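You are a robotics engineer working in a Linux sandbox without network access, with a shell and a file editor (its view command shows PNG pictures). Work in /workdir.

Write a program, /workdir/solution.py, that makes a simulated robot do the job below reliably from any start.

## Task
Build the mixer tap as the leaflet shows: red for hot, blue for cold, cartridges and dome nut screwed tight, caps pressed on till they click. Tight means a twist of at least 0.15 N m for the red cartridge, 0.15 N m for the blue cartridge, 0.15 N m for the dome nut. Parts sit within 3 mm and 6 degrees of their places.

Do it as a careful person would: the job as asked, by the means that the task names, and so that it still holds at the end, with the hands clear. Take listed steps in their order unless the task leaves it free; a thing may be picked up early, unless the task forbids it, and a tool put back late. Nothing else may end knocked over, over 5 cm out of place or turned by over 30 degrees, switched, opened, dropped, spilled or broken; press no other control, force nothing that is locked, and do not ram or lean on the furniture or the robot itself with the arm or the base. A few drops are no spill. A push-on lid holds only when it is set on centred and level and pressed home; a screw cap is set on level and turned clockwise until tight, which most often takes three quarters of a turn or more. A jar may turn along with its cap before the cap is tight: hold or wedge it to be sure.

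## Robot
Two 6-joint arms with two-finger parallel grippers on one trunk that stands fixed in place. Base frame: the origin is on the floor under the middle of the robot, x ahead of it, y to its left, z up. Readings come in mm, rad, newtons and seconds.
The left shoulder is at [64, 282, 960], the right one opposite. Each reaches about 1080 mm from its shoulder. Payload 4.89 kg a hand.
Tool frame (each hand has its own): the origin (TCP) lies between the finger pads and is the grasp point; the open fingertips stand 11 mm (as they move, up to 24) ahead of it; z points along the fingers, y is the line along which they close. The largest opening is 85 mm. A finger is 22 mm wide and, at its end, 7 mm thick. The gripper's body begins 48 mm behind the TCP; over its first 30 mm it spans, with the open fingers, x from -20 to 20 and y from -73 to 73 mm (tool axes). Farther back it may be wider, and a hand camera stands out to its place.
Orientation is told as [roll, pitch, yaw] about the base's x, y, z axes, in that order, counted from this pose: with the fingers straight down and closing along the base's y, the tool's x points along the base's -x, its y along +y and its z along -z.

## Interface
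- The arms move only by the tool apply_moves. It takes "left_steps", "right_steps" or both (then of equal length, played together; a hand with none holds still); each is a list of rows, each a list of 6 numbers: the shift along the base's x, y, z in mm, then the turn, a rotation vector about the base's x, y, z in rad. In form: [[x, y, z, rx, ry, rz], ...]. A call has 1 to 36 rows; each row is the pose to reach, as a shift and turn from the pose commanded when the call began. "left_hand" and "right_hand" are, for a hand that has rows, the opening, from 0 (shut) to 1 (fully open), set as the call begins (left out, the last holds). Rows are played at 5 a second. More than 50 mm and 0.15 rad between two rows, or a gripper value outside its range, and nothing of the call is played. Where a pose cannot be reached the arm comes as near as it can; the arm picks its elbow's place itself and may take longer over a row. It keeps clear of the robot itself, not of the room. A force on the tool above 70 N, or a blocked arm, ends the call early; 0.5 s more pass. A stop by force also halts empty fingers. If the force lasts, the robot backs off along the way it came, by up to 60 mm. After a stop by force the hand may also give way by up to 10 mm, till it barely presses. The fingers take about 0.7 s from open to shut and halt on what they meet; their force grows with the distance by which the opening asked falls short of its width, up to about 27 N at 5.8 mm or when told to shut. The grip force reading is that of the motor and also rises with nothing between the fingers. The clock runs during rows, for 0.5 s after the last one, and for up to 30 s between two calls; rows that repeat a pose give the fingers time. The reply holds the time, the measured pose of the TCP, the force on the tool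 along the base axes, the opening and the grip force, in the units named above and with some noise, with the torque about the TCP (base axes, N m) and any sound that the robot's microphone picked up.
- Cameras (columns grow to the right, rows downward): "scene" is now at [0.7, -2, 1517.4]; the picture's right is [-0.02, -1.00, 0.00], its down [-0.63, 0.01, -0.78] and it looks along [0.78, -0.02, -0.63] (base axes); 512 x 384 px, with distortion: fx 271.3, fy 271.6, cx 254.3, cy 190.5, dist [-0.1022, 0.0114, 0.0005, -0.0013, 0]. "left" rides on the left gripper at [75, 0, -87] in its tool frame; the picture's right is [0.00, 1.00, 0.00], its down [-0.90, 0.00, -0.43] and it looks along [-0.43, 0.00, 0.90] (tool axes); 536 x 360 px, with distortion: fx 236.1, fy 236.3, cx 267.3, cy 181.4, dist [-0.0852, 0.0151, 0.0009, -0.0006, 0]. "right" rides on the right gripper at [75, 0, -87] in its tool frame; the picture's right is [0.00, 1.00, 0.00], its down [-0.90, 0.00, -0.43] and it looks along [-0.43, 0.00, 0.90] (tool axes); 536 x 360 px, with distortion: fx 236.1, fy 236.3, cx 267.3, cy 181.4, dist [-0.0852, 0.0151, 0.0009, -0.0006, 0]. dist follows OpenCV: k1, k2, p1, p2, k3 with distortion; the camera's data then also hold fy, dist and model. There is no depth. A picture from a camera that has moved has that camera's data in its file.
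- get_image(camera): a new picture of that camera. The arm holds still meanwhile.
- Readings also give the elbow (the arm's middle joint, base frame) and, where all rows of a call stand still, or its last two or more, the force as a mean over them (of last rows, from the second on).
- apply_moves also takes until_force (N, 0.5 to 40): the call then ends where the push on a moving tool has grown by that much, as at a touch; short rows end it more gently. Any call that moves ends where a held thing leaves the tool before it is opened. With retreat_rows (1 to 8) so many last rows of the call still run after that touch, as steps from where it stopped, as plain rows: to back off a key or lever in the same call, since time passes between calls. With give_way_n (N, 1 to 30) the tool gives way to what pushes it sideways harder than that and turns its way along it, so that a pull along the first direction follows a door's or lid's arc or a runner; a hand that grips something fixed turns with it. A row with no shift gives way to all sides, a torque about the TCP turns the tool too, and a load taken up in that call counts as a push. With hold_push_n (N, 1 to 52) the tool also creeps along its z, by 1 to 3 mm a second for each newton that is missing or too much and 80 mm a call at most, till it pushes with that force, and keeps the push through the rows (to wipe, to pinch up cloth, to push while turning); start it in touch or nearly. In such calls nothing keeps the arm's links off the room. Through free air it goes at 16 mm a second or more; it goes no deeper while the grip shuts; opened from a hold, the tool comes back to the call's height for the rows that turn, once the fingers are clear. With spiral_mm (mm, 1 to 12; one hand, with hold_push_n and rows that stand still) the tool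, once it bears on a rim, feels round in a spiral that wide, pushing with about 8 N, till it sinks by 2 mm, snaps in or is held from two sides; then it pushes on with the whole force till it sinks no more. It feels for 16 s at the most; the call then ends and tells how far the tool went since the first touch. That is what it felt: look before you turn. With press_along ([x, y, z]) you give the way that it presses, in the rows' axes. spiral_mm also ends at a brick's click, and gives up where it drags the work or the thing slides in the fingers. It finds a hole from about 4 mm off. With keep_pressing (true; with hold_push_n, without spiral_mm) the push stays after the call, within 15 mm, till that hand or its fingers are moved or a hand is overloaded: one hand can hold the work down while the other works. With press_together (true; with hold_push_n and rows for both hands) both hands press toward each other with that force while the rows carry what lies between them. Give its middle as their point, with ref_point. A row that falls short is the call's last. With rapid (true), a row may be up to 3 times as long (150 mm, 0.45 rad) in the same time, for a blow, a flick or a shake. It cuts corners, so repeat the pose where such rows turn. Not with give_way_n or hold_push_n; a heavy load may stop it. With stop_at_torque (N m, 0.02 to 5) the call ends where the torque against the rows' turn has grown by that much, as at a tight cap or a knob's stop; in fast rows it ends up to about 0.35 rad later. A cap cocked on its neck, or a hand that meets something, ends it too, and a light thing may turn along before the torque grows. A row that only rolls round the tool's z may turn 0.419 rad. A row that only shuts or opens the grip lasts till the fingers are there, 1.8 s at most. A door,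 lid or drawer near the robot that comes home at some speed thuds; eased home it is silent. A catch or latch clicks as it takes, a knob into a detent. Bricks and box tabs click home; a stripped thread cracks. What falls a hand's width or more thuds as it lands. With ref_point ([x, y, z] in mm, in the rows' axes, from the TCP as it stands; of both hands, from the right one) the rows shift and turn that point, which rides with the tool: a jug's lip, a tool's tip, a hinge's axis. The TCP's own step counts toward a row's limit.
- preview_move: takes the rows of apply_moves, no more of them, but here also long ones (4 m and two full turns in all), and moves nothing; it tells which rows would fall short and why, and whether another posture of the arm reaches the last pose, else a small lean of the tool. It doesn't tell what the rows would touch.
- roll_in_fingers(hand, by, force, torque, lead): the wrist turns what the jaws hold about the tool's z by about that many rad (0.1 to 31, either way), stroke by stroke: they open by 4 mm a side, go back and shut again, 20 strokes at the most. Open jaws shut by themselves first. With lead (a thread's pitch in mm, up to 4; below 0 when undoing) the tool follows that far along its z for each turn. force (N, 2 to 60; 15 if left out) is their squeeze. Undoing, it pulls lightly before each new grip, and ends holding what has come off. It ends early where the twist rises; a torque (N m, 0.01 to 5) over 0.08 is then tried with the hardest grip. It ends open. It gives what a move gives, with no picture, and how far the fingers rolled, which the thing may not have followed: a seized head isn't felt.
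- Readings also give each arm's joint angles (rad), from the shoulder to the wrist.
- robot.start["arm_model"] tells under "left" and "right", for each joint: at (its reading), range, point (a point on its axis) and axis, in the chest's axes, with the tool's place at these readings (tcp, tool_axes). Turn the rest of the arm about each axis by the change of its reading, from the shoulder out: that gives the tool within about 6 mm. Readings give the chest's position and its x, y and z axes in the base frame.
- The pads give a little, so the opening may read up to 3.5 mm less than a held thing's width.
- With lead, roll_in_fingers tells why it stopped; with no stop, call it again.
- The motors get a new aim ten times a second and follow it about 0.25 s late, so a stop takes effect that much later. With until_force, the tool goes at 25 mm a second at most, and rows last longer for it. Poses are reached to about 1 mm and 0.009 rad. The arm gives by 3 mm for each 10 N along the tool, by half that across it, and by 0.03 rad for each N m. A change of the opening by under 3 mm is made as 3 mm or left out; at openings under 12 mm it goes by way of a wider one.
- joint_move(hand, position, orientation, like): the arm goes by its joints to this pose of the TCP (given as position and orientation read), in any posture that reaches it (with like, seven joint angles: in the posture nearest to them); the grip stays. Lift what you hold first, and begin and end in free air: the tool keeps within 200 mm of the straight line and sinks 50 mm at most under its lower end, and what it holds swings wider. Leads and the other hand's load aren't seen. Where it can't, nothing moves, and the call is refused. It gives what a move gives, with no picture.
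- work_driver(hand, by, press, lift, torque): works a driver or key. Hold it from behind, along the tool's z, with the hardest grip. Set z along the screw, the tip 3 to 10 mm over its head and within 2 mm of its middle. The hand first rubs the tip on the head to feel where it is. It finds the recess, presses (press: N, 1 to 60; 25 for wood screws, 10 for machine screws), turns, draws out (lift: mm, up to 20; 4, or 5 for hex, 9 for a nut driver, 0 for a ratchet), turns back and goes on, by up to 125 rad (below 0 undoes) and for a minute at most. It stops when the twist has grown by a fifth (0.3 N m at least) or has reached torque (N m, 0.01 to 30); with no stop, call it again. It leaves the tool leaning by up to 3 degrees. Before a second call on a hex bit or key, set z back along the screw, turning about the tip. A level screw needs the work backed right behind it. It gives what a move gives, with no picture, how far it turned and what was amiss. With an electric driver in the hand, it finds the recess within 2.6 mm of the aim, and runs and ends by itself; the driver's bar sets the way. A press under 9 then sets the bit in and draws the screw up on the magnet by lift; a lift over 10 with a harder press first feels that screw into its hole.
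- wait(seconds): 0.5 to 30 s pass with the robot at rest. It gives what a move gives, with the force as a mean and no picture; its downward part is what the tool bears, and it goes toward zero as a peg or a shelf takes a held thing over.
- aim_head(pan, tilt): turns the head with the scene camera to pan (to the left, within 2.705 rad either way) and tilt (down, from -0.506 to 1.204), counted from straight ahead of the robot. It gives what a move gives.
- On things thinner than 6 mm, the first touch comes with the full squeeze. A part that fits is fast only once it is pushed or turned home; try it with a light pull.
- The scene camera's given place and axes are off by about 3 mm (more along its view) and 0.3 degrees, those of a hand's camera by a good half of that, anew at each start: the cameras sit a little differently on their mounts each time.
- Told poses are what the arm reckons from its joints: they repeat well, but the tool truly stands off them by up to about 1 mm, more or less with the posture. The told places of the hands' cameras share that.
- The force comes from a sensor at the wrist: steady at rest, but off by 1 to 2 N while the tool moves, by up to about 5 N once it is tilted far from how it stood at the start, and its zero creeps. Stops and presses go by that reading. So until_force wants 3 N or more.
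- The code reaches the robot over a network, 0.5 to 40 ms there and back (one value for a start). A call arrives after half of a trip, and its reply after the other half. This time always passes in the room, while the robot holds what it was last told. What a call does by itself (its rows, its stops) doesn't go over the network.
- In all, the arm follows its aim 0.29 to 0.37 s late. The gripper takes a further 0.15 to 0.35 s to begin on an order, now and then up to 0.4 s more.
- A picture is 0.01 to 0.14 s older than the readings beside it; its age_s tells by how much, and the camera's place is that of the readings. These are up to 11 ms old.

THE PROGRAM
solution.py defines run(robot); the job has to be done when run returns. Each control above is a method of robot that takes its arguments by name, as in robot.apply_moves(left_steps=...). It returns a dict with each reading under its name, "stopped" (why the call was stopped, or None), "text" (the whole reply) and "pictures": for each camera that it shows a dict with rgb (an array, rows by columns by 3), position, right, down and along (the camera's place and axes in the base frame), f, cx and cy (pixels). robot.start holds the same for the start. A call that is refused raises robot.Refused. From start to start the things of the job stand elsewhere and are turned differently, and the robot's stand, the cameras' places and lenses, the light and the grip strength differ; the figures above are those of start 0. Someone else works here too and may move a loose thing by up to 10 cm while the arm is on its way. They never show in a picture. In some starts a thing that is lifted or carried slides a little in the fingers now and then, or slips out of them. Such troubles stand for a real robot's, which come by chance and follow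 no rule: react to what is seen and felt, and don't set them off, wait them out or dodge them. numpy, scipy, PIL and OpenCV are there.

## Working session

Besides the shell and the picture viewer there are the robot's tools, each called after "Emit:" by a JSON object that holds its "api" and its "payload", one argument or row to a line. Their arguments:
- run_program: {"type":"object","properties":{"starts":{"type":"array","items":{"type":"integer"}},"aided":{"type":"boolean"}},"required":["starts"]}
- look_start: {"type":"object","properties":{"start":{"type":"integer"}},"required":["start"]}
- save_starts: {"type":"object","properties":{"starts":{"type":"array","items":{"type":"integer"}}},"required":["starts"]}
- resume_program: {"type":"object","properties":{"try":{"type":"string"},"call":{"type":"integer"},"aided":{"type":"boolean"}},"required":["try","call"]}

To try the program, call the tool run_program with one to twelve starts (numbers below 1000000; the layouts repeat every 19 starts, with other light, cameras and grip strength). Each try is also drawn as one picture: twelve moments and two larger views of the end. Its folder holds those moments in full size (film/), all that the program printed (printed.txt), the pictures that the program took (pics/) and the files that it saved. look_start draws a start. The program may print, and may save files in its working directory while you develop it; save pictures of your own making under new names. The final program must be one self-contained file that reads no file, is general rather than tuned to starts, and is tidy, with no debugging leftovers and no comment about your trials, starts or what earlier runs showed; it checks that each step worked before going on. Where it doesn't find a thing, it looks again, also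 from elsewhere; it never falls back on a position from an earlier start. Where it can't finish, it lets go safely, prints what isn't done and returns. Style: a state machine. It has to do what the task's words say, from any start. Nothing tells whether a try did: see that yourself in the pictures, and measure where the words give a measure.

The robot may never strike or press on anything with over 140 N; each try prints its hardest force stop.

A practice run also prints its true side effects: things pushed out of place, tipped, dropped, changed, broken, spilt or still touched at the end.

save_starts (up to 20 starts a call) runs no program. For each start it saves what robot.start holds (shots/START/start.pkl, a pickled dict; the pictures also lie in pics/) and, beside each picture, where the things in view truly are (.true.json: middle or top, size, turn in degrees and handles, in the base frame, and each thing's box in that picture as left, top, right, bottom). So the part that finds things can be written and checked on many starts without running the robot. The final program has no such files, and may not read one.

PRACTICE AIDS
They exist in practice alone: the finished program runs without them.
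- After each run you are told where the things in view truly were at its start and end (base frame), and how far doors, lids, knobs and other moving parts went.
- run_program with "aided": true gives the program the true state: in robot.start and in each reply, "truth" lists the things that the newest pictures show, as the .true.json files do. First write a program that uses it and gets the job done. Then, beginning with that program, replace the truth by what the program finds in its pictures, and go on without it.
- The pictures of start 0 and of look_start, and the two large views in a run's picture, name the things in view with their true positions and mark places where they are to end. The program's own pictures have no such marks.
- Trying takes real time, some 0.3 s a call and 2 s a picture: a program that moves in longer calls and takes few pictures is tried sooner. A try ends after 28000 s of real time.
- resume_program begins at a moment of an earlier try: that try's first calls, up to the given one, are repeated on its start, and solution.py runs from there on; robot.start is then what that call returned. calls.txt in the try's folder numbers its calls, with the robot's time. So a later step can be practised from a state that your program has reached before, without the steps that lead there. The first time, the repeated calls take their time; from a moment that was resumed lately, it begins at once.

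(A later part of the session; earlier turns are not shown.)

Emit:
{"api": "run_program", "payload": {
  "starts": [0,1,3,4,5,14],
  "aided": true
}}

```text
start 0: the program ran to its end; ended at 717 s after 374 calls; force stops 0; side effects: mixer spout is still touched; picture: runs/013_start0/film.png
truly, at the start (base frame, mm): mixer body middle [787.0, -81.0, 912.0], turned -3.0 degrees; rubber seal middle [724.0, -235.0, 868.0], turned 180.0 degrees; chrome cover middle [745.0, 270.0, 878.0], turned 180.0 degrees; tap handle middle [835.0, 270.0, 875.0], turned 180.0 degrees; glide ring middle [784.0, -240.0, 874.0], turned 180.0 degrees; rubber seal middle [723.0, -290.0, 868.0], turned 180.0 degrees; chrome cover middle [745.0, 110.0, 878.0], turned 180.0 degrees; tap handle middle [835.0, 110.0, 875.0], turned 180.0 degrees; glide ring middle [783.0, -310.0, 874.0], turned 180.0 degrees; swivel spout middle [843.0, -339.0, 899.0], turned 180.0 degrees; red cartridge middle [835.0, 190.0, 897.0], turned 180.0 degrees; red handle cap middle [723.0, -405.0, 870.0], turned 180.0 degrees; blue cartridge middle [745.0, 190.0, 897.0], turned 180.0 degrees; blue handle cap middle [723.0, -350.0, 870.0], turned 180.0 degrees; dome nut middle [783.0, -380.0, 875.0], turned 180.0 degrees; kitchen scale tare button middle [714.0, 375.0, 879.0], slid to -0.0 (shut 0.0, open 2.0)
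truly, at the end (base frame, mm): mixer body middle [787.0, -81.0, 912.0], turned -3.0 degrees; chrome cover middle [863.0, -50.0, 924.0], turned 162.0 degrees; tap handle middle [714.0, -42.0, 949.0], turned 177.0 degrees; glide ring middle [784.0, -240.0, 874.0], turned 180.0 degrees; chrome cover middle [713.0, -41.0, 924.0], turned 170.0 degrees; tap handle middle [864.0, -50.0, 949.0], turned 177.0 degrees; glide ring middle [789.0, -45.0, 908.0], turned -160.0 degrees; swivel spout middle [828.0, -85.0, 939.0], turned 11.0 degrees; red handle cap middle [714.0, -42.0, 967.0], turned -146.0 degrees; blue cartridge middle [864.0, -50.0, 936.0], turned 174.0 degrees; blue handle cap middle [864.0, -50.0, 967.0], turned -146.0 degrees; mixer tap leaflet middle [1005.0, -70.0, 993.0], turned -90.0 degrees; green tray middle [790.0, 190.0, 866.0], turned -90.0 degrees; teal tray middle [788.0, -320.0, 881.0], turned -90.0 degrees; teaspoon middle [995.0, -325.0, 867.0], turned 174.0 degrees; teaspoon middle [1000.0, -370.0, 867.0], turned -170.0 degrees
truly, parts that move: kitchen scale tare button slides from 0 (shut) to 2 (open) mm: -0 at the start, -0 to -0 on the way, -0 at the end
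misfit 0.2118495559276212 5
misfit 0.24841177214568688 5
cal [([0.2, -0.5, -2.8, 0.5, -0.3, 5.6], np.float64(859.11)), ([-0.1, 0.6, -0.9, 0.7, 1.2, -2.2], np.float64(860.16))] [ 7.8788e+02 -4.5810e+01 -5.0000e-02] 14
insert rubber seal r 0 [ 0.6  0.2 -1. ] RELEASE
insert rubber seal r 5 [ 0.2  0.4 -1. ] RELEASE
insert red cartridge l 0 [ 0.5 -0.1 -0.7] START_THREAD
pull True 2.85
stroke 8.07 False 0.036
stroke 13.32 False 0.03
stroke 18.55 False 0.01
stroke 20.0 True 0.12
stroke 20.27 True 0.16
stroke 20.3 True 0.29
insert blue cartridge r 10 [ 0.5  0.  -0.7] START_THREAD
pull True 1.5
stroke 4.69 False 0.021
stroke 7.83 False 0.024
stroke 10.98 False 0.031
stroke 14.12 False 0.022
stroke 17.25 False 0.035
stroke 18.54 True 0.149
stroke 18.76 True 0.118
stroke 18.79 True 0.289
insert chrome cover r 0 [-0.1  0.1  0.1] RELEASE
spiral [ 0.1  0.1 29.5]
insert chrome cover l 14 [-2.2  0.3 -1.1] RELEASE
insert tap handle l 0 [ 0.  -0.2 -0.2] RELEASE
insert tap handle l 14 [-0.2  0.4  0.2] RELEASE
spiral [ 0.6 -0.3  2.2]
insert red handle cap r 0 [ 1.5  0.  -1.3] CLICK
insert blue handle cap r 5 [-0.2 -0.3 -1.2] CLICK
insert glide ring r 0 [ 0.3 -0.3  0.4] RELEASE
spiral [ 0.8  0.3 58.8]
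insert swivel spout r 0 [ 3.  -1.6 53.1] CARRY
spiral [ 0.7  0.3 54.8]
insert swivel spout r 0 [ 0.9 -0.4 50.6] CARRY
spiral [ 0.   0.  56.9]
insert swivel spout r 0 [ 0.5 -1.3 50.4] CARRY
spiral [-0.3  0.5 55.4]
INSERT: the swivel spout would not go on
Not done: swivel spout, glide ring, dome nut

start 1: the program ran to its end; ended at 84 s after 46 calls; force stops 0; side effects: none; picture: runs/013_start1/film.png
truly, at the start (base frame, mm): mixer body middle [756.0, -18.0, 912.0], turned -95.0 degrees; rubber seal middle [675.0, -195.0, 868.0], turned 180.0 degrees; chrome cover middle [695.0, 320.0, 878.0], turned -180.0 degrees; tap handle middle [785.0, 320.0, 875.0], turned -180.0 degrees; glide ring middle [735.0, -200.0, 874.0], turned -180.0 degrees; rubber seal middle [675.0, -250.0, 868.0], turned 180.0 degrees; chrome cover middle [695.0, 160.0, 878.0], turned -180.0 degrees; tap handle middle [785.0, 160.0, 875.0], turned -180.0 degrees; glide ring middle [735.0, -270.0, 874.0], turned -180.0 degrees; swivel spout middle [795.0, -299.0, 899.0], turned 180.0 degrees; red cartridge middle [785.0, 240.0, 897.0], turned 180.0 degrees; red handle cap middle [675.0, -365.0, 870.0], turned -180.0 degrees; blue cartridge middle [695.0, 240.0, 897.0], turned 180.0 degrees; blue handle cap middle [675.0, -310.0, 870.0], turned 180.0 degrees; dome nut middle [735.0, -340.0, 875.0], turned -180.0 degrees; kitchen scale tare button middle [664.0, 425.0, 879.0], slid to -0.0 (shut 0.0, open 2.0)
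truly, at the end (base frame, mm): mixer body middle [756.0, -18.0, 912.0], turned -95.0 degrees; rubber seal middle [798.0, 54.0, 903.0], turned 18.0 degrees; tap handle middle [785.0, 320.0, 875.0], turned -180.0 degrees; glide ring middle [735.0, -200.0, 874.0], turned -180.0 degrees; rubber seal middle [675.0, -250.0, 868.0], turned -180.0 degrees; chrome cover middle [695.0, 160.0, 878.0], turned -180.0 degrees; tap handle middle [785.0, 160.0, 875.0], turned -180.0 degrees; glide ring middle [735.0, -270.0, 874.0], turned -180.0 degrees; swivel spout middle [795.0, -299.0, 899.0], turned 180.0 degrees; red cartridge middle [785.0, 240.0, 897.0], turned 180.0 degrees; red handle cap middle [675.0, -365.0, 870.0], turned -180.0 degrees; blue cartridge middle [695.0, 240.0, 897.0], turned 180.0 degrees; blue handle cap middle [675.0, -310.0, 870.0], turned -180.0 degrees; dome nut middle [735.0, -340.0, 875.0], turned -180.0 degrees; mixer tap leaflet middle [955.0, -20.0, 993.0], turned -90.0 degrees; green tray middle [740.0, 240.0, 866.0], turned -90.0 degrees
truly, parts that move: kitchen scale tare button slides from 0 (shut) to 2 (open) mm: -0 at the start, -0 to -0 on the way, -0 at the end
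misfit 0.2380156727630265 5
misfit 0.2580306223598541 5
cal [([-0.8, -1.0, -1.4, -2.1, 2.2, 1.7], np.float64(859.76)), ([1.0, -1.5, 0.1, -3.7, -0.4, 3.7], np.float64(860.06))] [790.69 -19.48  -1.66] 14
INSERT: the left hand did not get where it was sent
Not done: rubber seal, rubber seal, red cartridge, blue cartridge, chrome cover, chrome cover, tap handle, tap handle, red handle cap, blue handle cap, glide ring, swivel spout, glide ring, dome nut

start 3: the program ran to its end; ended at 568 s after 311 calls; force stops 0; side effects: mixer spout is still touched; picture: runs/013_start3/film.png
truly, at the start (base frame, mm): mixer body middle [756.0, 78.0, 912.0], turned -88.0 degrees; rubber seal middle [673.0, -98.0, 868.0], turned 178.0 degrees; chrome cover middle [688.0, 411.0, 878.0], turned -179.0 degrees; tap handle middle [778.0, 414.0, 875.0], turned -179.0 degrees; glide ring middle [733.0, -105.0, 874.0], turned 178.0 degrees; rubber seal middle [671.0, -153.0, 868.0], turned 178.0 degrees; chrome cover middle [692.0, 252.0, 878.0], turned -179.0 degrees; tap handle middle [782.0, 254.0, 875.0], turned -179.0 degrees; glide ring middle [730.0, -175.0, 874.0], turned 178.0 degrees; swivel spout middle [789.0, -207.0, 899.0], turned 178.0 degrees; red cartridge middle [780.0, 334.0, 897.0], turned -179.0 degrees; red handle cap middle [666.0, -268.0, 870.0], turned 178.0 degrees; blue cartridge middle [690.0, 332.0, 897.0], turned -179.0 degrees; blue handle cap middle [668.0, -213.0, 870.0], turned 178.0 degrees; dome nut middle [727.0, -245.0, 875.0], turned 178.0 degrees; teal tray middle [735.0, -186.0, 881.0], turned -92.0 degrees
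truly, at the end (base frame, mm): mixer body middle [755.0, 78.0, 912.0], turned -88.0 degrees; chrome cover middle [788.0, 154.0, 924.0], turned 141.0 degrees; tap handle middle [792.0, 4.0, 949.0], turned -178.0 degrees; glide ring middle [790.0, 78.0, 908.0], turned 158.0 degrees; chrome cover middle [792.0, 4.0, 924.0], turned 151.0 degrees; tap handle middle [787.0, 153.0, 949.0], turned -171.0 degrees; glide ring middle [730.0, -177.0, 874.0], turned 177.0 degrees; swivel spout middle [769.0, 60.0, 952.0], turned -87.0 degrees; red handle cap middle [788.0, 154.0, 967.0], turned -146.0 degrees; blue handle cap middle [792.0, 4.0, 967.0], turned -156.0 degrees; dome nut middle [727.0, -247.0, 875.0], turned 177.0 degrees; mixer tap leaflet middle [955.0, 80.0, 993.0], turned -90.0 degrees; green tray middle [735.0, 333.0, 866.0], turned -89.0 degrees; teal tray middle [735.0, -188.0, 881.0], turned -93.0 degrees; teaspoon middle [945.0, -175.0, 867.0], turned 174.0 degrees; teaspoon middle [950.0, -220.0, 867.0], turned -170.0 degrees
truly, parts that move: kitchen scale tare button slides from 0 (shut) to 2 (open) mm: -0 at the start, -0 to -0 on the way, -0 at the end
misfit 0.17657995590809605 5
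misfit 0.15072621589573257 5
cal [([-1.5, 0.1, 1.2, 1.6, -1.3, 0.1], np.float64(859.56)), ([0.7, -0.2, 0.3, -0.6, 4.0, -3.4], np.float64(859.66))] [792.15  77.66  -1.54] 14
insert rubber seal l 0 [-0.  -0.1 -1.3] RELEASE
insert rubber seal r 0 [ 0.4 -0.6 -1.1] RELEASE
insert red cartridge l 0 [ 0.5 -0.1 -0.9] START_THREAD
pull True 2.95
stroke 8.18 False 0.01
stroke 13.42 False 0.02
stroke 18.59 True 0.18
stroke 18.76 True 0.28
insert blue cartridge l 0 [-0.4  0.2 -1. ] START_THREAD
pull True 2.95
stroke 8.19 False 0.02
stroke 13.42 False 0.02
stroke 18.61 True 0.2
stroke 18.74 True 0.18
stroke 18.77 True 0.27
insert chrome cover l 0 [ 0.3  0.4 -0.3] RELEASE
insert chrome cover l 0 [ 0.3 -0.3  0.3] RELEASE
insert tap handle l 0 [0.3 0.1 0.1] RELEASE
insert tap handle l 0 [ 0.7 -0.   0.2] RELEASE
spiral [ 0.3 -0.2  2.1]
insert red handle cap l 10 [-0.   0.1 -1.4] CLICK
insert blue handle cap l 0 [ 0.   0.1 -0.8] CLICK
insert glide ring l 0 [ 0.3 -0.3 -0. ] RELEASE
INSERT: the right hand did not get where it was sent
Not done: swivel spout, glide ring, dome nut

start 4: the program ran to its end; ended at 687 s after 355 calls; force stops 0; side effects: mixer spout is still touched; picture: runs/013_start4/film.png
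truly, at the start (base frame, mm): mixer body middle [751.0, -113.0, 912.0], turned -92.0 degrees; rubber seal middle [670.0, -308.0, 868.0], turned 178.0 degrees; chrome cover middle [695.0, 220.0, 878.0], turned -180.0 degrees; tap handle middle [785.0, 220.0, 875.0], turned -180.0 degrees; glide ring middle [730.0, -315.0, 874.0], turned 178.0 degrees; rubber seal middle [669.0, -363.0, 868.0], turned 178.0 degrees; chrome cover middle [695.0, 60.0, 878.0], turned -180.0 degrees; tap handle middle [785.0, 60.0, 875.0], turned -180.0 degrees; glide ring middle [728.0, -385.0, 874.0], turned 178.0 degrees; swivel spout middle [787.0, -416.0, 899.0], turned 178.0 degrees; red cartridge middle [785.0, 140.0, 897.0], turned 180.0 degrees; red handle cap middle [665.0, -478.0, 870.0], turned 178.0 degrees; blue cartridge middle [695.0, 140.0, 897.0], turned 180.0 degrees; blue handle cap middle [667.0, -423.0, 870.0], turned 178.0 degrees; dome nut middle [726.0, -455.0, 875.0], turned 178.0 degrees; kitchen scale tare button middle [664.0, 325.0, 879.0], slid to -0.0 (shut 0.0, open 2.0)
truly, at the end (base frame, mm): mixer body middle [751.0, -113.0, 912.0], turned -92.0 degrees; chrome cover middle [785.0, -189.0, 924.0], turned 160.0 degrees; tap handle middle [788.0, -39.0, 949.0], turned 178.0 degrees; glide ring middle [730.0, -316.0, 874.0], turned 178.0 degrees; chrome cover middle [788.0, -38.0, 924.0], turned 169.0 degrees; tap handle middle [784.0, -189.0, 949.0], turned 133.0 degrees; glide ring middle [786.0, -114.0, 908.0], turned -118.0 degrees; swivel spout middle [736.0, -111.0, 941.0], turned -93.0 degrees; red cartridge middle [788.0, -39.0, 936.0], turned -177.0 degrees; red handle cap middle [788.0, -39.0, 967.0], turned -145.0 degrees; blue cartridge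 middle [784.0, -189.0, 936.0], turned 167.0 degrees; blue handle cap middle [784.0, -189.0, 967.0], turned -159.0 degrees; mixer tap leaflet middle [955.0, -120.0, 993.0], turned -90.0 degrees; green tray middle [740.0, 140.0, 866.0], turned -90.0 degrees; teal tray middle [733.0, -396.0, 881.0], turned -92.0 degrees; teaspoon middle [945.0, -375.0, 867.0], turned 174.0 degrees
truly, parts that move: kitchen scale tare button slides from 0 (shut) to 2 (open) mm: -0 at the start, -0 to -0 on the way, -0 at the end; top drawer slides from 0 (shut) to 515 (open) mm: -0 at the start, -0 to -0 on the way, -0 at the end
misfit 0.22208211196448246 5
misfit 0.27162143462257404 5
cal [([0.7, 1.9, -2.7, -1.6, 1.0, -3.1], np.float64(859.66)), ([0.6, 0.7, 0.8, -2.2, -0.4, 3.1], np.float64(859.86))] [ 786.11 -114.76   -1.6 ] 14
insert rubber seal r 0 [ 0.2 -0.  -1.2] RELEASE
insert rubber seal r 0 [-0.1  0.1 -1.2] RELEASE
spiral [ 0.1 -0.6  2.1]
insert red cartridge l 0 [ 0.3 -0.9  1.9] START_THREAD
pull True 3.0
stroke 8.24 False 0.02
stroke 13.48 False 0.031
stroke 18.71 False 0.079
stroke 18.86 True 0.17
stroke 18.99 True 0.26
insert blue cartridge r 0 [-0.2  0.7 -1. ] START_THREAD
pull True 2.95
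stroke 8.18 False 0.002
stroke 13.42 False 0.009
stroke 18.6 True 0.2
stroke 18.73 True 0.26
insert chrome cover l 0 [ 0.3 -0.2  0.1] RELEASE
insert chrome cover r 5 [0.6 0.3 0.1] RELEASE
insert tap handle l 0 [ 0.5 -0.4  0.2] RELEASE
insert tap handle r 0 [-0.3  0.5 -0.1] RELEASE
spiral [-0.1  1.   2.2]
insert red handle cap r 0 [ 0.4  1.4 -1.4] CLICK
spiral [-0.   0.6  2.3]
insert blue handle cap r 0 [ 0.8  1.3 -1.4] CLICK
insert glide ring r 0 [-0.1  0.7  0.4] RELEASE
spiral [ 0.3  0.  62. ]
insert swivel spout r 0 [ 2.9  3.2 60.3] CARRY
spiral [-0.3  0.4 61.2]
insert swivel spout r 0 [ 3.4 -1.8 59.8] CARRY
spiral [-0.2  0.2 61.2]
insert swivel spout r 0 [-13.6   1.7  39.1] CARRY
spiral [-0.1  0.3 61.3]
INSERT: the swivel spout would not go on
Not done: swivel spout, glide ring, dome nut

start 5: the program ran to its end; ended at 595 s after 314 calls; force stops 0; side effects: mixer spout is still touched; mixer spout does not stay where it was left; picture: runs/013_start5/film.png
truly, at the start (base frame, mm): mixer body middle [722.0, -67.0, 912.0], turned -88.0 degrees; rubber seal middle [666.0, -258.0, 868.0], turned -179.0 degrees; chrome cover middle [695.0, 270.0, 878.0], turned 180.0 degrees; tap handle middle [785.0, 270.0, 875.0], turned 180.0 degrees; glide ring middle [727.0, -262.0, 874.0], turned -179.0 degrees; rubber seal middle [667.0, -313.0, 868.0], turned -179.0 degrees; chrome cover middle [695.0, 110.0, 878.0], turned 180.0 degrees; tap handle middle [785.0, 110.0, 875.0], turned 180.0 degrees; glide ring middle [728.0, -332.0, 874.0], turned -179.0 degrees; swivel spout middle [788.0, -360.0, 899.0], turned -179.0 degrees; red cartridge middle [785.0, 190.0, 897.0], turned 180.0 degrees; red handle cap middle [669.0, -428.0, 870.0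], turned -179.0 degrees; blue cartridge middle [695.0, 190.0, 897.0], turned 180.0 degrees; blue handle cap middle [668.0, -373.0, 870.0], turned -179.0 degrees; dome nut middle [729.0, -402.0, 875.0], turned -179.0 degrees; kitchen scale tare button middle [664.0, 375.0, 879.0], slid to -0.0 (shut 0.0, open 2.0)
truly, at the end (base frame, mm): mixer body middle [722.0, -67.0, 912.0], turned -87.0 degrees; chrome cover middle [761.0, -141.0, 924.0], turned 143.0 degrees; tap handle middle [754.0, 8.0, 949.0], turned 137.0 degrees; glide ring middle [757.0, -66.0, 908.0], turned -130.0 degrees; chrome cover middle [754.0, 8.0, 924.0], turned -180.0 degrees; tap handle middle [760.0, -141.0, 949.0], turned -99.0 degrees; glide ring middle [728.0, -335.0, 874.0], turned -180.0 degrees; swivel spout middle [793.0, -82.0, 933.0], turned -98.0 degrees; red cartridge middle [754.0, 9.0, 936.0], turned -163.0 degrees; red handle cap middle [754.0, 9.0, 967.0], turned -148.0 degrees; blue handle cap middle [761.0, -141.0, 967.0], turned -158.0 degrees; dome nut middle [728.0, -405.0, 875.0], turned -180.0 degrees; mixer tap leaflet middle [955.0, -70.0, 993.0], turned -90.0 degrees; green tray middle [740.0, 190.0, 866.0], turned -90.0 degrees; teal tray middle [733.0, -345.0, 881.0], turned -90.0 degrees; teaspoon middle [945.0, -325.0, 867.0], turned 174.0 degrees
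truly, parts that move: kitchen scale tare button slides from 0 (shut) to 2 (open) mm: -0 at the start, -0 to -0 on the way, -0 at the end
misfit 0.1835061213336644 5
misfit 0.14255776159005557 5
cal [([0.5, -0.0, -2.7, 0.0, 1.9, -3.0], np.float64(860.26)), ([-0.7, 0.4, 2.4, -0.7, -1.1, 1.7], np.float64(860.46))] [757.95 -65.31  -1.53] 14
insert rubber seal r 0 [ 0.  -0.2  1.1] RELEASE
insert rubber seal r 0 [0.  0.1 0.2] RELEASE
insert red cartridge l 0 [ 0.3  0.7 -1.1] START_THREAD
pull True 2.94
stroke 8.19 False 0.025
stroke 13.43 False 0.02
stroke 18.61 True 0.19
stroke 18.74 True 0.27
insert blue cartridge r 5 [-0.3 -0.5 -1.2] START_THREAD
pull True 2.9
stroke 8.14 False 0.02
stroke 13.37 False 0.01
stroke 18.57 True 0.17
stroke 18.75 True 0.281
spiral [ 0.  -0.1 30.3]
insert chrome cover r 0 [-0.6 -1.9 -0.6] RELEASE
insert chrome cover l 10 [0.5 0.2 0.4] RELEASE
insert tap handle l 0 [0.1 0.6 0.3] RELEASE
spiral [-0.3 -0.8 26.2]
insert tap handle r 5 [-1.3 -1.1 -0.2] RELEASE
spiral [-0.5 -0.3  3. ]
insert red handle cap r 0 [-1.3 -0.6 -1. ] CLICK
spiral [-0.5  0.1  3. ]
insert blue handle cap r 0 [-1.4 -0.6 -1.4] CLICK
spiral [ 0.1 -0.4 41.2]
insert glide ring r 0 [-1.3 -0.8 -2. ] RELEASE
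INSERT: the right hand did not get where it was sent
Not done: swivel spout, glide ring, dome nut

start 14: the program ran to its end; ended at 632 s after 336 calls; force stops 0; side effects: none; picture: runs/013_start14/film.png
truly, at the start (base frame, mm): mixer body middle [798.0, 35.0, 912.0], turned -92.0 degrees; rubber seal middle [725.0, -138.0, 868.0], turned 180.0 degrees; chrome cover middle [745.0, 370.0, 878.0], turned -180.0 degrees; tap handle middle [835.0, 370.0, 875.0], turned -180.0 degrees; glide ring middle [785.0, -143.0, 874.0], turned 180.0 degrees; rubber seal middle [724.0, -193.0, 868.0], turned 180.0 degrees; chrome cover middle [745.0, 210.0, 878.0], turned -180.0 degrees; tap handle middle [835.0, 210.0, 875.0], turned -180.0 degrees; glide ring middle [784.0, -213.0, 874.0], turned 180.0 degrees; swivel spout middle [844.0, -242.0, 899.0], turned 180.0 degrees; red cartridge middle [835.0, 290.0, 897.0], turned 180.0 degrees; red handle cap middle [724.0, -308.0, 870.0], turned 180.0 degrees; blue cartridge middle [745.0, 290.0, 897.0], turned 180.0 degrees; blue handle cap middle [724.0, -253.0, 870.0], turned 180.0 degrees; dome nut middle [784.0, -283.0, 875.0], turned 180.0 degrees; kitchen scale tare button middle [714.0, 475.0, 879.0], slid to -0.0 (shut 0.0, open 2.0)
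truly, at the end (base frame, mm): mixer body middle [799.0, 35.0, 912.0], turned -92.0 degrees; chrome cover middle [835.0, 109.0, 924.0], turned 137.0 degrees; tap handle middle [832.0, -41.0, 949.0], turned -41.0 degrees; glide ring middle [834.0, 34.0, 908.0], turned -131.0 degrees; chrome cover middle [831.0, -42.0, 924.0], turned 175.0 degrees; tap handle middle [837.0, 109.0, 949.0], turned 178.0 degrees; glide ring middle [783.0, -213.0, 874.0], turned -175.0 degrees; swivel spout middle [806.0, -78.0, 889.0], turned 29.0 degrees; red cartridge middle [836.0, 108.0, 936.0], turned 149.0 degrees; red handle cap middle [836.0, 108.0, 967.0], turned -150.0 degrees; blue cartridge middle [831.0, -41.0, 936.0], turned -8.0 degrees; blue handle cap middle [831.0, -41.0, 967.0], turned -161.0 degrees; dome nut middle [784.0, -283.0, 875.0], turned 179.0 degrees; teal tray middle [789.0, -223.0, 881.0], turned -91.0 degrees; teaspoon middle [995.0, -225.0, 867.0], turned 174.0 degrees; mixer tap leaflet middle [1014.0, 31.0, 993.0], turned -89.0 degrees
truly, parts that move: kitchen scale tare button slides from 0 (shut) to 2 (open) mm: -0 at the start, -0 to -0 on the way, -0 at the end
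misfit 0.23018649326695595 5
misfit 0.18648451281484313 5
cal [([0.9, 0.8, -3.2, -3.3, -1.5, -3.5], np.float64(860.46)), ([-0.0, 1.0, -2.4, 0.6, -0.2, -1.3], np.float64(859.76))] [832.43  33.15  -1.61] 14
insert rubber seal l 0 [-0.1 -0.  -1.3] RELEASE
insert rubber seal r 0 [ 0.  -0.3 -1.2] RELEASE
insert red cartridge l 0 [-0.5 -0.6 -1.1] START_THREAD
pull True 2.94
stroke 8.18 False 0.009
stroke 13.42 False 0.02
stroke 18.57 True 0.181
stroke 18.69 True 0.1
stroke 18.72 True 0.25
insert blue cartridge l 10 [-0.5 -0.1  0.9] START_THREAD
pull False 1.49
stroke 6.44 False 0.02
stroke 11.68 False 0.01
stroke 16.92 False 0.032
stroke 21.12 True 0.189
stroke 21.27 True 0.21
spiral [-0.3 -0.2 30. ]
insert chrome cover l 0 [-2.7  0.2 -1.2] RELEASE
insert chrome cover r 10 [ 0.4 -0.3  0.1] RELEASE
insert tap handle l 0 [-0.6 -0.6  0.2] RELEASE
insert tap handle l 10 [ 0.  -0.5  0.1] RELEASE
insert red handle cap r 18 [ 0.3 -0.2 -1.1] CLICK
spiral [0.3 0.5 2.7]
insert blue handle cap r 0 [ 1.3  0.7 -0.9] CLICK
spiral [ 0.8  0.4 39.9]
insert glide ring r 10 [ 1.9  0.7 -2.3] RELEASE
spiral [ 0.5  0.2 62.2]
insert swivel spout r 10 [-5.2 -5.5 57.4] CARRY
CARRY: the right hand did not get where it was sent
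Not done: swivel spout, glide ring, dome nut
```

```bash
cd /workdir; tail -16 runs/013_start1/log.txt | cut -c1-300; for s in 0 5; do echo; awk '/== choose 11/,/== carry 11.*XX/' runs/013_start$s/log.txt | cut -c1-250 | head -22; done;  for s in 3 4 14; do echo; awk '/== choose 11/,/== carry 11.*XX/' runs/013_start$s/log.txt | cut -c1-250 | grep pic | head -5; done
```

```text
36 t73.5 l 4r [1.82, -1.24, -104.95, 0.0, -0.0, -0.0]  > [674.7, -195.0, 907.8] [0.0, 0.0, -0.698] F[0.2, 0.2, 0.0] T[-0.03, 0.02, -0.01] w34.6  
37 pic #13 rubber seal [675.0, -195.0, 868.0] yaw 180.0 tilt 0 rel [-0.2  0.2 39.8]
38 t74.6 l 2r [0.08, 0.0, -8.02, 0.0, -0.0, -0.0]  > [674.6, -195.0, 900.0] [0.0, -0.002, -0.698] F[-0.1, 0.8, -0.5] T[-0.14, -0.02, -0.02] w34.6  
39 t75.9 l 3r [0.08, 0.0, -8.55, 0.0, 0.0, -0.0] {'until_force': 6} > [674.7, -195.0, 891.6] [0.0, 0.0, -0.698] F[-0.2, 0.2, -0.3] T[-0.05, -0.02, 0.01] w34.6  
40 t77.4 l 1r [0.0, 0.0, 0.0, 0.0, 0.0, 0.0] {'left_hand': 0.0} > [674.6, -195.0, 891.8] [0.0, -0.002, -0.698] F[-0.4, 0.0, 0.4] T[0.02, -0.07, 0.0] w14.0  
41 pic #14 rubber seal [675.0, -196.0, 868.0] yaw -179.0 tilt 1 rel [-0.9 -0.5 23.8]
42 t79.0 l 4r [0.06, 0.0, 11.93, 0.0, 0.0, -0.0]  > [675.6, -195.1, 903.0] [0.0, 0.0, -0.698] F[0.4, 0.0, -0.9] T[-0.02, 0.05, -0.02] w14.0  
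== carry 0 rubber seal
43 t81.7 l 10r [122.44, 250.28, 109.54, -0.0, 0.0, 0.35]  > [797.7, 55.8, 1012.8] [0.002, 0.003, -0.354] F[-0.6, -0.3, -0.9] T[0.05, -0.08, 0.01] w14.0  
44 pic #15 rubber seal [798.0, 55.0, 989.0] yaw -159.0 tilt 1 rel [-0.6 -0.7 23.8]
== insert 0 rubber seal
45 t82.8 l 2r [1.36, -1.47, -0.01, -0.0, -0.0, 0.0]  > [798.9, 54.0, 1013.1] [0.002, 0.003, -0.354] F[-0.1, 0.3, -1.3] T[-0.04, -0.03, -0.01] w14.0  
46 t84.1 l 5r [-0.01, -0.02, -68.03, -0.0, -0.0, 0.0]  > [799.3, 54.2, 950.3] [-0.003, -0.004, -0.345] F[0.4, 0.7, -0.7] T[-0.1, 0.05, 0.01] w0.0 stopped in row 4 (left hand): the held thing left the tool; the commanded pose is now the measured one 
# INSERT: the left hand did not get where it was sent
== give_up 0 rubber seal
# Not done: rubber seal, rubber seal, red cartridge, blue cartridge, chrome cover, chrome cover, tap handle, tap handle, red handle cap, blue handle cap, glide ring, swivel spout, glide ring, dome nut

== choose 11 swivel spout
   right yaw 4.71 tilt 0
== pick 11 swivel spout
327 t622.1 r 16r [53.64, -359.62, -0.09, 0.0, 0.0, -1.92] {'right_hand': 0.6} > [842.8, -404.9, 1022.1] [0.002, 0.0, -1.573] F[-0.1, 1.2, 0.7] T[-0.16, 0.01, -0.04] w50.8  
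328 pic #79 swivel spout [843.0, -339.0, 899.0] yaw 180.0 tilt 0 rel [ 65.9  -0.2 123.1]
329 t623.5 r 3r [0.04, -0.02, -87.24, 0.0, 0.0, 0.0]  > [843.1, -404.7, 935.1] [0.002, 0.0, -1.573] F[0.4, 0.7, 1.0] T[-0.08, 0.07, 0.02] w50.8  
330 pic #80 swivel spout [843.0, -339.0, 899.0] yaw 180.0 tilt 0 rel [65.7 -0.3 36.1]
331 t624.6 r 2r [-0.02, -0.06, -8.04, 0.0, 0.0, 0.0]  > [843.2, -404.8, 927.3] [0.002, 0.0, -1.573] F[0.1, 1.2, 1.8] T[-0.16, 0.03, 0.01] w50.8  
332 t626.8 r 7r [-0.04, -0.04, -29.08, 0.0, 0.0, 0.0] {'until_force': 6} > [843.4, -404.6, 898.2] [0.002, 0.0, -1.573] F[0.6, 0.5, 1.7] T[-0.07, 0.1, 0.0] w50.8  
333 t628.8 r 1r [0.0, 0.0, 0.0, 0.0, 0.0, 0.0] {'right_hand': 0.0} > [843.4, -404.6, 898.2] [0.002, 0.0, -1.573] F[0.8, 0.3, 1.6] T[-0.06, 0.11, -0.01] w34.8  
334 pic #81 swivel spout [843.0, -339.0, 899.0] yaw 180.0 tilt 0 rel [65.6 -0.5 -0.8]
335 t631.1 r 8r [-0.08, -0.08, 39.94, 0.0, 0.0, 0.0]  > [842.9, -405.4, 937.8] [0.002, -0.002, -1.573] F[0.0, 0.8, -0.4] T[-0.1, 0.03, -0.05] w34.8  
== carry 11 swivel spout
336 t636.3 r 22r [-51.1, 337.47, 84.26, -0.0, -0.0, 2.9]  > [791.7, -67.6, 1021.9] [0.002, 0.002, 1.328] F[-0.1, 0.4, 0.3] T[-0.11, 0.01, -0.03] w34.5  
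337 t637.6 r 3r [-3.31, 21.94, 0.0, -0.0, 0.0, 0.19]  > [788.7, -46.2, 1022.0] [0.0, -0.002, 1.517] F[0.3, 0.9, -1.3] T[-0.14, 0.07, -0.04] w34.5  
338 pic #82 swivel spout [814.0, -70.0, 949.0] yaw -2.0 tilt 88 rel [ 22.6 -26.5  73. ]
339 t639.3 r 3r [-0.02, -79.88, 0.03, -0.0, 0.0, 0.0]  > [788.3, -126.0, 1022.3] [0.0, -0.002, 1.515] F[0.0, 1.3, -0.9] T[-0.13, 0.08, -0.04] w34.5  
340 pic #83 swivel spout [814.0, -150.0, 950.0] yaw -2.0 tilt 88 rel [ 22.7 -27.   72.3]
== insert 11 swivel spout
341 t640.7 r 3r [-0.63, 80.1, -0.03, -0.0, 0.0, 0.0]  > [788.2, -45.3, 1021.7] [0.0, 0.007, 1.524] F[0.5, -0.2, -1.2] T[-0.01, 0.08, -0.03] w34.5  
342 t641.8 r 2r [-0.06, -0.05, -15.87, 0.0, -0.0, -0.0]  > [787.8, -45.1, 1009.1] [-0.011, 0.005, 1.526] F[-0.5, 1.9, 4.2] T[-0.17, -0.22, 0.03] w34.8  
343 pic #84 swivel spout [819.0, -75.0, 945.0] yaw 2.0 tilt 81 rel [ 28.2 -31.8  64.6]

== choose 11 swivel spout
   right yaw -1.55 tilt 0
== pick 11 swivel spout
301 t579.1 r 20r [32.15, -360.19, 0.36, 0.01, 0.0, -2.42] {'right_hand': 0.6} > [789.8, -426.1, 1022.3] [0.002, 0.007, -1.55] F[-0.1, 1.0, 0.3] T[-0.15, -0.02, -0.01] w50.7  
302 pic #79 swivel spout [788.0, -360.0, 899.0] yaw -179.0 tilt 0 rel [ 65.3  -0.7 123.8]
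303 t580.5 r 3r [-0.32, 0.06, -87.18, -0.0, 0.0, -0.0]  > [789.6, -425.7, 935.3] [0.001, -0.004, -1.55] F[-0.5, 0.5, 0.6] T[-0.07, -0.1, 0.01] w50.7  
304 pic #80 swivel spout [788.0, -360.0, 899.0] yaw -179.0 tilt 0 rel [65.9 -0.3 36. ]
305 t581.6 r 2r [-0.15, -0.1, -8.03, 0.0, 0.0, -0.0]  > [789.7, -425.7, 927.2] [0.001, -0.004, -1.55] F[-0.4, 0.7, 0.5] T[-0.1, -0.07, 0.0] w50.7  
306 t583.7 r 7r [-0.14, -0.07, -29.0, 0.0, 0.0, -0.0] {'until_force': 6} > [789.6, -425.9, 898.8] [0.001, -0.004, -1.559] F[-0.2, 1.2, 0.5] T[-0.18, -0.06, 0.01] w50.7  
307 t585.6 r 1r [0.0, 0.0, 0.0, 0.0, 0.0, 0.0] {'right_hand': 0.0} > [789.5, -425.9, 898.9] [0.0, -0.004, -1.559] F[-0.2, 0.9, 0.4] T[-0.14, -0.07, 0.02] w34.7  
308 pic #81 swivel spout [788.0, -360.0, 899.0] yaw -179.0 tilt 0 rel [65.9 -0.7 -0.4]
309 t587.9 r 8r [-0.09, -0.02, 39.88, 0.0, 0.0, 0.0]  > [789.0, -426.2, 938.6] [0.002, 0.003, -1.559] F[-0.5, 0.9, -0.9] T[-0.17, -0.1, -0.02] w34.7  
== carry 11 swivel spout
310 t591.4 r 14r [-30.51, 360.9, 84.26, 0.0, -0.0, 1.59]  > [758.7, -64.9, 1022.9] [0.003, 0.005, 0.033] F[-0.3, 0.7, -1.7] T[-0.11, 0.02, -0.02] w33.5  
311 pic #82 swivel spout [794.0, -81.0, 944.0] yaw -99.0 tilt 137 rel [-35.1 -17.5  78.7]
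== insert 11 swivel spout
312 t592.6 r 2r [0.02, -0.48, -0.09, -0.0, -0.0, 0.0]  > [758.8, -65.2, 1023.1] [0.003, 0.005, 0.033] F[0.0, 1.0, -1.7] T[-0.14, 0.05, -0.01] w33.5  
313 t593.7 r 2r [-0.03, -0.07, -15.69, -0.0, -0.0, 0.0]  > [759.0, -66.3, 1011.8] [0.003, -0.005, 0.033] F[-1.5, 0.1, 9.3] T[-0.16, 0.0, -0.01] w33.5  
314 t594.7 r 2r [-0.33, 0.77, -4.9, -0.0, 0.0, 0.0]  > [759.5, -66.0, 1011.5] [-0.003, -0.005, 0.04] F[1.2, -1.4, 15.9] T[-0.09, -0.06, -0.02] w33.5  
# INSERT: the right hand did not get where it was sent
== give_up 11 swivel spout
# Not done: swivel spout, glide ring, dome nut

== pick 11 swivel spout
300 pic #78 swivel spout [789.0, -207.0, 899.0] yaw 178.0 tilt 0 rel [ 73.9   0.6 116.6]
302 pic #79 swivel spout [789.0, -207.0, 899.0] yaw 178.0 tilt 0 rel [66.4  0.9 30.3]
306 pic #80 swivel spout [789.0, -207.0, 899.0] yaw 179.0 tilt 1 rel [63.1 -0.3 -6.5]
309 pic #81 swivel spout [725.0, 65.0, 945.0] yaw -95.0 tilt 120 rel [-10.8 -13.9  78.2]

== pick 11 swivel spout
317 pic #81 swivel spout [787.0, -417.0, 899.0] yaw 178.0 tilt 0 rel [ 64.8   0.4 123.2]
319 pic #82 swivel spout [787.0, -417.0, 899.0] yaw 178.0 tilt 0 rel [66.2  0.  36.3]
323 pic #83 swivel spout [787.0, -417.0, 899.0] yaw 178.0 tilt 0 rel [66.2  0.2 -1.3]
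326 pic #84 swivel spout [728.0, -113.0, 963.0] yaw -92.0 tilt 52 rel [58.3 -0.5 58.6]

== pick 11 swivel spout
317 pic #79 swivel spout [844.0, -242.0, 899.0] yaw 180.0 tilt 0 rel [ 81.4  -0.5 110.2]
319 pic #80 swivel spout [844.0, -242.0, 899.0] yaw 180.0 tilt 0 rel [66.6  0.5 25. ]
323 pic #81 swivel spout [844.0, -242.0, 899.0] yaw -180.0 tilt 0 rel [ 59.7  -0.3 -10.9]
326 pic #82 swivel spout [736.0, -113.0, 943.0] yaw -84.0 tilt 127 rel [-14.9  14.1  82.6]
```

```bash
cd /workdir && ls && wc -l src/*.py && cat build.sh && cat src/a_model.py
```

```text
__pycache__
ba.py
ba2.py
build.sh
chk.py
core.py
exp_head.py
geo.py
ld.py
lib0.py
mos.py
pics
reach.py
rect.py
runs
shots
solution.py
src
start0
sum.py
tr8.py
  185 src/a_model.py
  172 src/b_arm.py
  144 src/c_see.py
  119 src/d_plan.py
  378 src/f_job.py
   72 src/z_dev.py
 1070 total
#!/bin/bash
# build.sh final | dev | truth
cd /workdir/src
if [ "$1" = final ]; then cat [a-y]_*.py > ../solution.py
else (cat [a-y]_*.py; echo "TRUTH = $([ "$1" = truth ] && echo True || echo False); CALL0 = ${2:-0}"; cat z_dev.py) > ../solution.py; fi
python -m py_compile ../solution.py
"""Assembles a mixer tap with two arms.

Lengths are in mm and angles in rad. x and y are those of the base frame; heights count from the worktop.
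"""
import math
from collections import namedtuple
from dataclasses import dataclass
from enum import Enum, auto

import cv2
import numpy as np
from scipy import ndimage
from scipy.optimize import least_squares, minimize
from scipy.spatial.transform import Rotation

# ---------------------------------------------------------------- the tap

TRAY_FLOOR = 4.0
PLATE_TOP = 12.0
DOT_HEIGHT = 12.4
DOT_SIZE = 22.0
DOT_TO_AXIS = 53.1
HOT, POST, COLD = -75.0, 0.0, 75.0
THREAD_PITCH = 1.5


@dataclass(frozen=True, eq=False)
class Kind:
    """A sort of part. Its heights count from its foot."""
    name: str
    width: float            # between the fingers
    grip: float             # height of the fingertips
    columns: tuple          # the room it takes, as (offset along its heading, radius, top)
    rest: float = TRAY_FLOOR
    faces: int = 0          # ways round in which it can be gripped; 0 for any
    thin: bool = False
    turns: float = 0.0      # rad that its thread takes
    short: float = 0.0      # how far above its seat the hand stops, to let go, screw or press

    @property
    def height(self):
        return max(top for _, _, top in self.columns)


SEAL = Kind("rubber seal", 19, 3.5, ((0, 10, 8),), thin=True, short=13.5)
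RED_CARTRIDGE = Kind("red cartridge", 26, 10.0, ((0, 15, 19), (0, 11, 29), (0, 4, 65)), faces=6, turns=19, short=5.0)
BLUE_CARTRIDGE = Kind("blue cartridge", 26, 10.0, RED_CARTRIDGE.columns, faces=6, turns=19, short=5.0)
COVER = Kind("chrome cover", 44, 8.0, ((0, 22, 28),))
HANDLE = Kind("tap handle", 46, 5.0, ((0, 23, 22),), faces=8)
RED_CAP = Kind("red handle cap", 19, 3.5, ((0, 10, 13),), thin=True, short=1.5)
BLUE_CAP = Kind("blue handle cap", 19, 3.5, RED_CAP.columns, thin=True, short=1.5)
RING = Kind("glide ring", 35, -1.0, ((0, 18, 5),), rest=12.0, thin=True, short=3.0)
SPOUT = Kind("swivel spout", 35, 11.0,
             ((0, 18, 36),) + tuple((d, 10, min(70, 26 + d / 2)) for d in range(25, 150, 12)), faces=2)
NUT = Kind("dome nut", 33, 4.0, ((0, 17, 22),), turns=42, short=10.0)

# One step of the leaflet: where along the body the part goes, and its foot's height at first touch and when home.
Step = namedtuple("Step", "kind place mouth seat")
LEAFLET = (
    Step(SEAL, HOT, 50, 34), Step(SEAL, COLD, 50, 34),
    Step(RED_CARTRIDGE, HOT, 50, 43.5), Step(BLUE_CARTRIDGE, COLD, 50, 43.5),
    Step(COVER, HOT, 108, 50), Step(COVER, COLD, 108, 50),
    Step(HANDLE, HOT, 108, 78), Step(HANDLE, COLD, 108, 78),
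    Step(RED_CAP, HOT, 108, 101), Step(BLUE_CAP, COLD, 108, 101),
    Step(RING, POST, 105, 46), Step(SPOUT, POST, 105, 51), Step(RING, POST, 105, 87),
    Step(NUT, POST, 105, 92),
)
BODY_COLUMNS = ((HOT, 25, 50), (COLD, 25, 50), (-40, 18, 30), (40, 18, 30),
                (POST, 18, 46), (POST, 10, 92), (POST, 4, 105))

# ---------------------------------------------------------------- geometry

UP = np.array([0.0, 0.0, 1.0])


def wrap(angle, period=2 * math.pi):
    return (angle + period / 2) % period - period / 2


def heading(angle):
    return np.array([math.cos(angle), math.sin(angle), 0.0])


def at_height(point, height):
    return np.array([point[0], point[1], height], float)


def apart(a, b):
    return math.hypot(a[0] - b[0], a[1] - b[1])


@dataclass(eq=False)
class Part:
    kind: Kind
    foot: np.ndarray
    yaw: float = 0.0

    def columns(self):
        return [(*(self.foot + offset * heading(self.yaw))[:2], radius, self.foot[2] + top)
                for offset, radius, top in self.kind.columns]


class Body(namedtuple("Body", "x y yaw")):
    """The middle post's place, and the way from the hot side to the cold side."""

    def point(self, along, height, front=0.0):
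        return at_height(self, height) + along * heading(self.yaw) + front * heading(self.front)

    @property
    def front(self):
        return self.yaw - math.pi / 2

    def dots(self):
        return np.array([self.point(side, DOT_HEIGHT, DOT_TO_AXIS) for side in (HOT, COLD)])

    def columns(self):
        return [(*self.point(along, 0)[:2], radius, top) for along, radius, top in BODY_COLUMNS]


class Pose(namedtuple("Pose", "at yaw tilt")):
    """A tool pose. The fingers close along a level line and lean by tilt towards the heading yaw."""

    @property
    def axes(self):
        c, s, ct, st = math.cos(self.yaw), math.sin(self.yaw), math.cos(self.tilt), math.sin(self.tilt)
        return np.array([[-c * ct, -s, c * st], [-s * ct, c, s * st], [-st, 0.0, -ct]])

    def raised(self, by):
        return self._replace(at=self.at + by * UP)

    def level_with(self, height):
        return self._replace(at=at_height(self.at, height))


def holding(foot, hold, yaw, tilt):
    """The pose that brings the point hold, given in the tool's axes, to foot."""
    return Pose(foot - Pose(None, yaw, tilt).axes @ hold, yaw, tilt)

# ---------------------------------------------------------------- the hand's shape


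FINGER_HALF_WIDTH = 11.0
CAMERA_AT = np.array([75.0, 0.0, -87.0])
CAMERA_AXES = np.array([[0.0, 1.0, 0.0], [-0.903, 0.0, -0.43], [-0.43, 0.0, 0.903]]).T


def tip_length(opening):
    """How far the fingertips stand ahead of the TCP."""
    return math.sqrt(57.15 ** 2 - (opening / 2 - 4.9) ** 2) - 33.0


def finger_points(opening):
    inner, tip = opening / 2, tip_length(opening)
    knuckle = max(inner + 30, 62)
    outline = ((11, inner, 0), (11, inner + 7, 0), (11, inner + 7, 10), (11, inner + 7, 20), (11, inner + 8, 30),
               (15, inner + 18, 40), (18, inner + 30, 50), (20, (inner + 30 + knuckle) / 2, 62), (20, knuckle, 75))
    return np.array([(across * x, side * y, tip - back) for x, y, back in outline
                     for side in (-1, 1) for across in (-1, -0.5, 0, 0.5, 1)])


def hand_points(opening):
    """Points on the outside of the fingers, the gripper's body and the camera, in the tool's axes."""
    palm = [(x, y, -48) for x in (-20, 0, 20) for y in range(-40, 41, 10)]
    wrist = [40 * heading(a) - 78 * UP for a in np.arange(0, 2 * math.pi, 0.3)]
    camera = [CAMERA_AT + (x, y, z) for x in (-20, -10, 0, 10, 20) for y in (-20, -10, 0, 10, 20) for z in (16, -20)]
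    return np.vstack([finger_points(opening), palm, wrist, camera])


def nominal_hold(kind, tilt):
    """Where a part's foot lies in the tool's axes when it is gripped as it should be."""
    lean = math.sin(tilt)
    across = (14.0 if kind.thin else -6.0) * lean
    corner = kind.grip - 3.0 * abs(lean)
    under_tips = corner + FINGER_HALF_WIDTH * abs(lean) - across * lean
    return np.array([across, 0.0, tip_length(kind.width)]) - under_tips * Pose(None, 0.0, tilt).axes[2]


def clearance(pose, points, columns):
    """The least gap between points that ride with the tool and some upright columns."""
    if not len(columns):
        return math.inf
    world = (pose.at + points @ pose.axes.T)[:, None]
    columns = np.asarray(columns)
    beside = np.hypot(world[..., 0] - columns[:, 0], world[..., 1] - columns[:, 1]) - columns[:, 2]
    return np.maximum(beside, world[..., 2] - columns[:, 3]).min()
```

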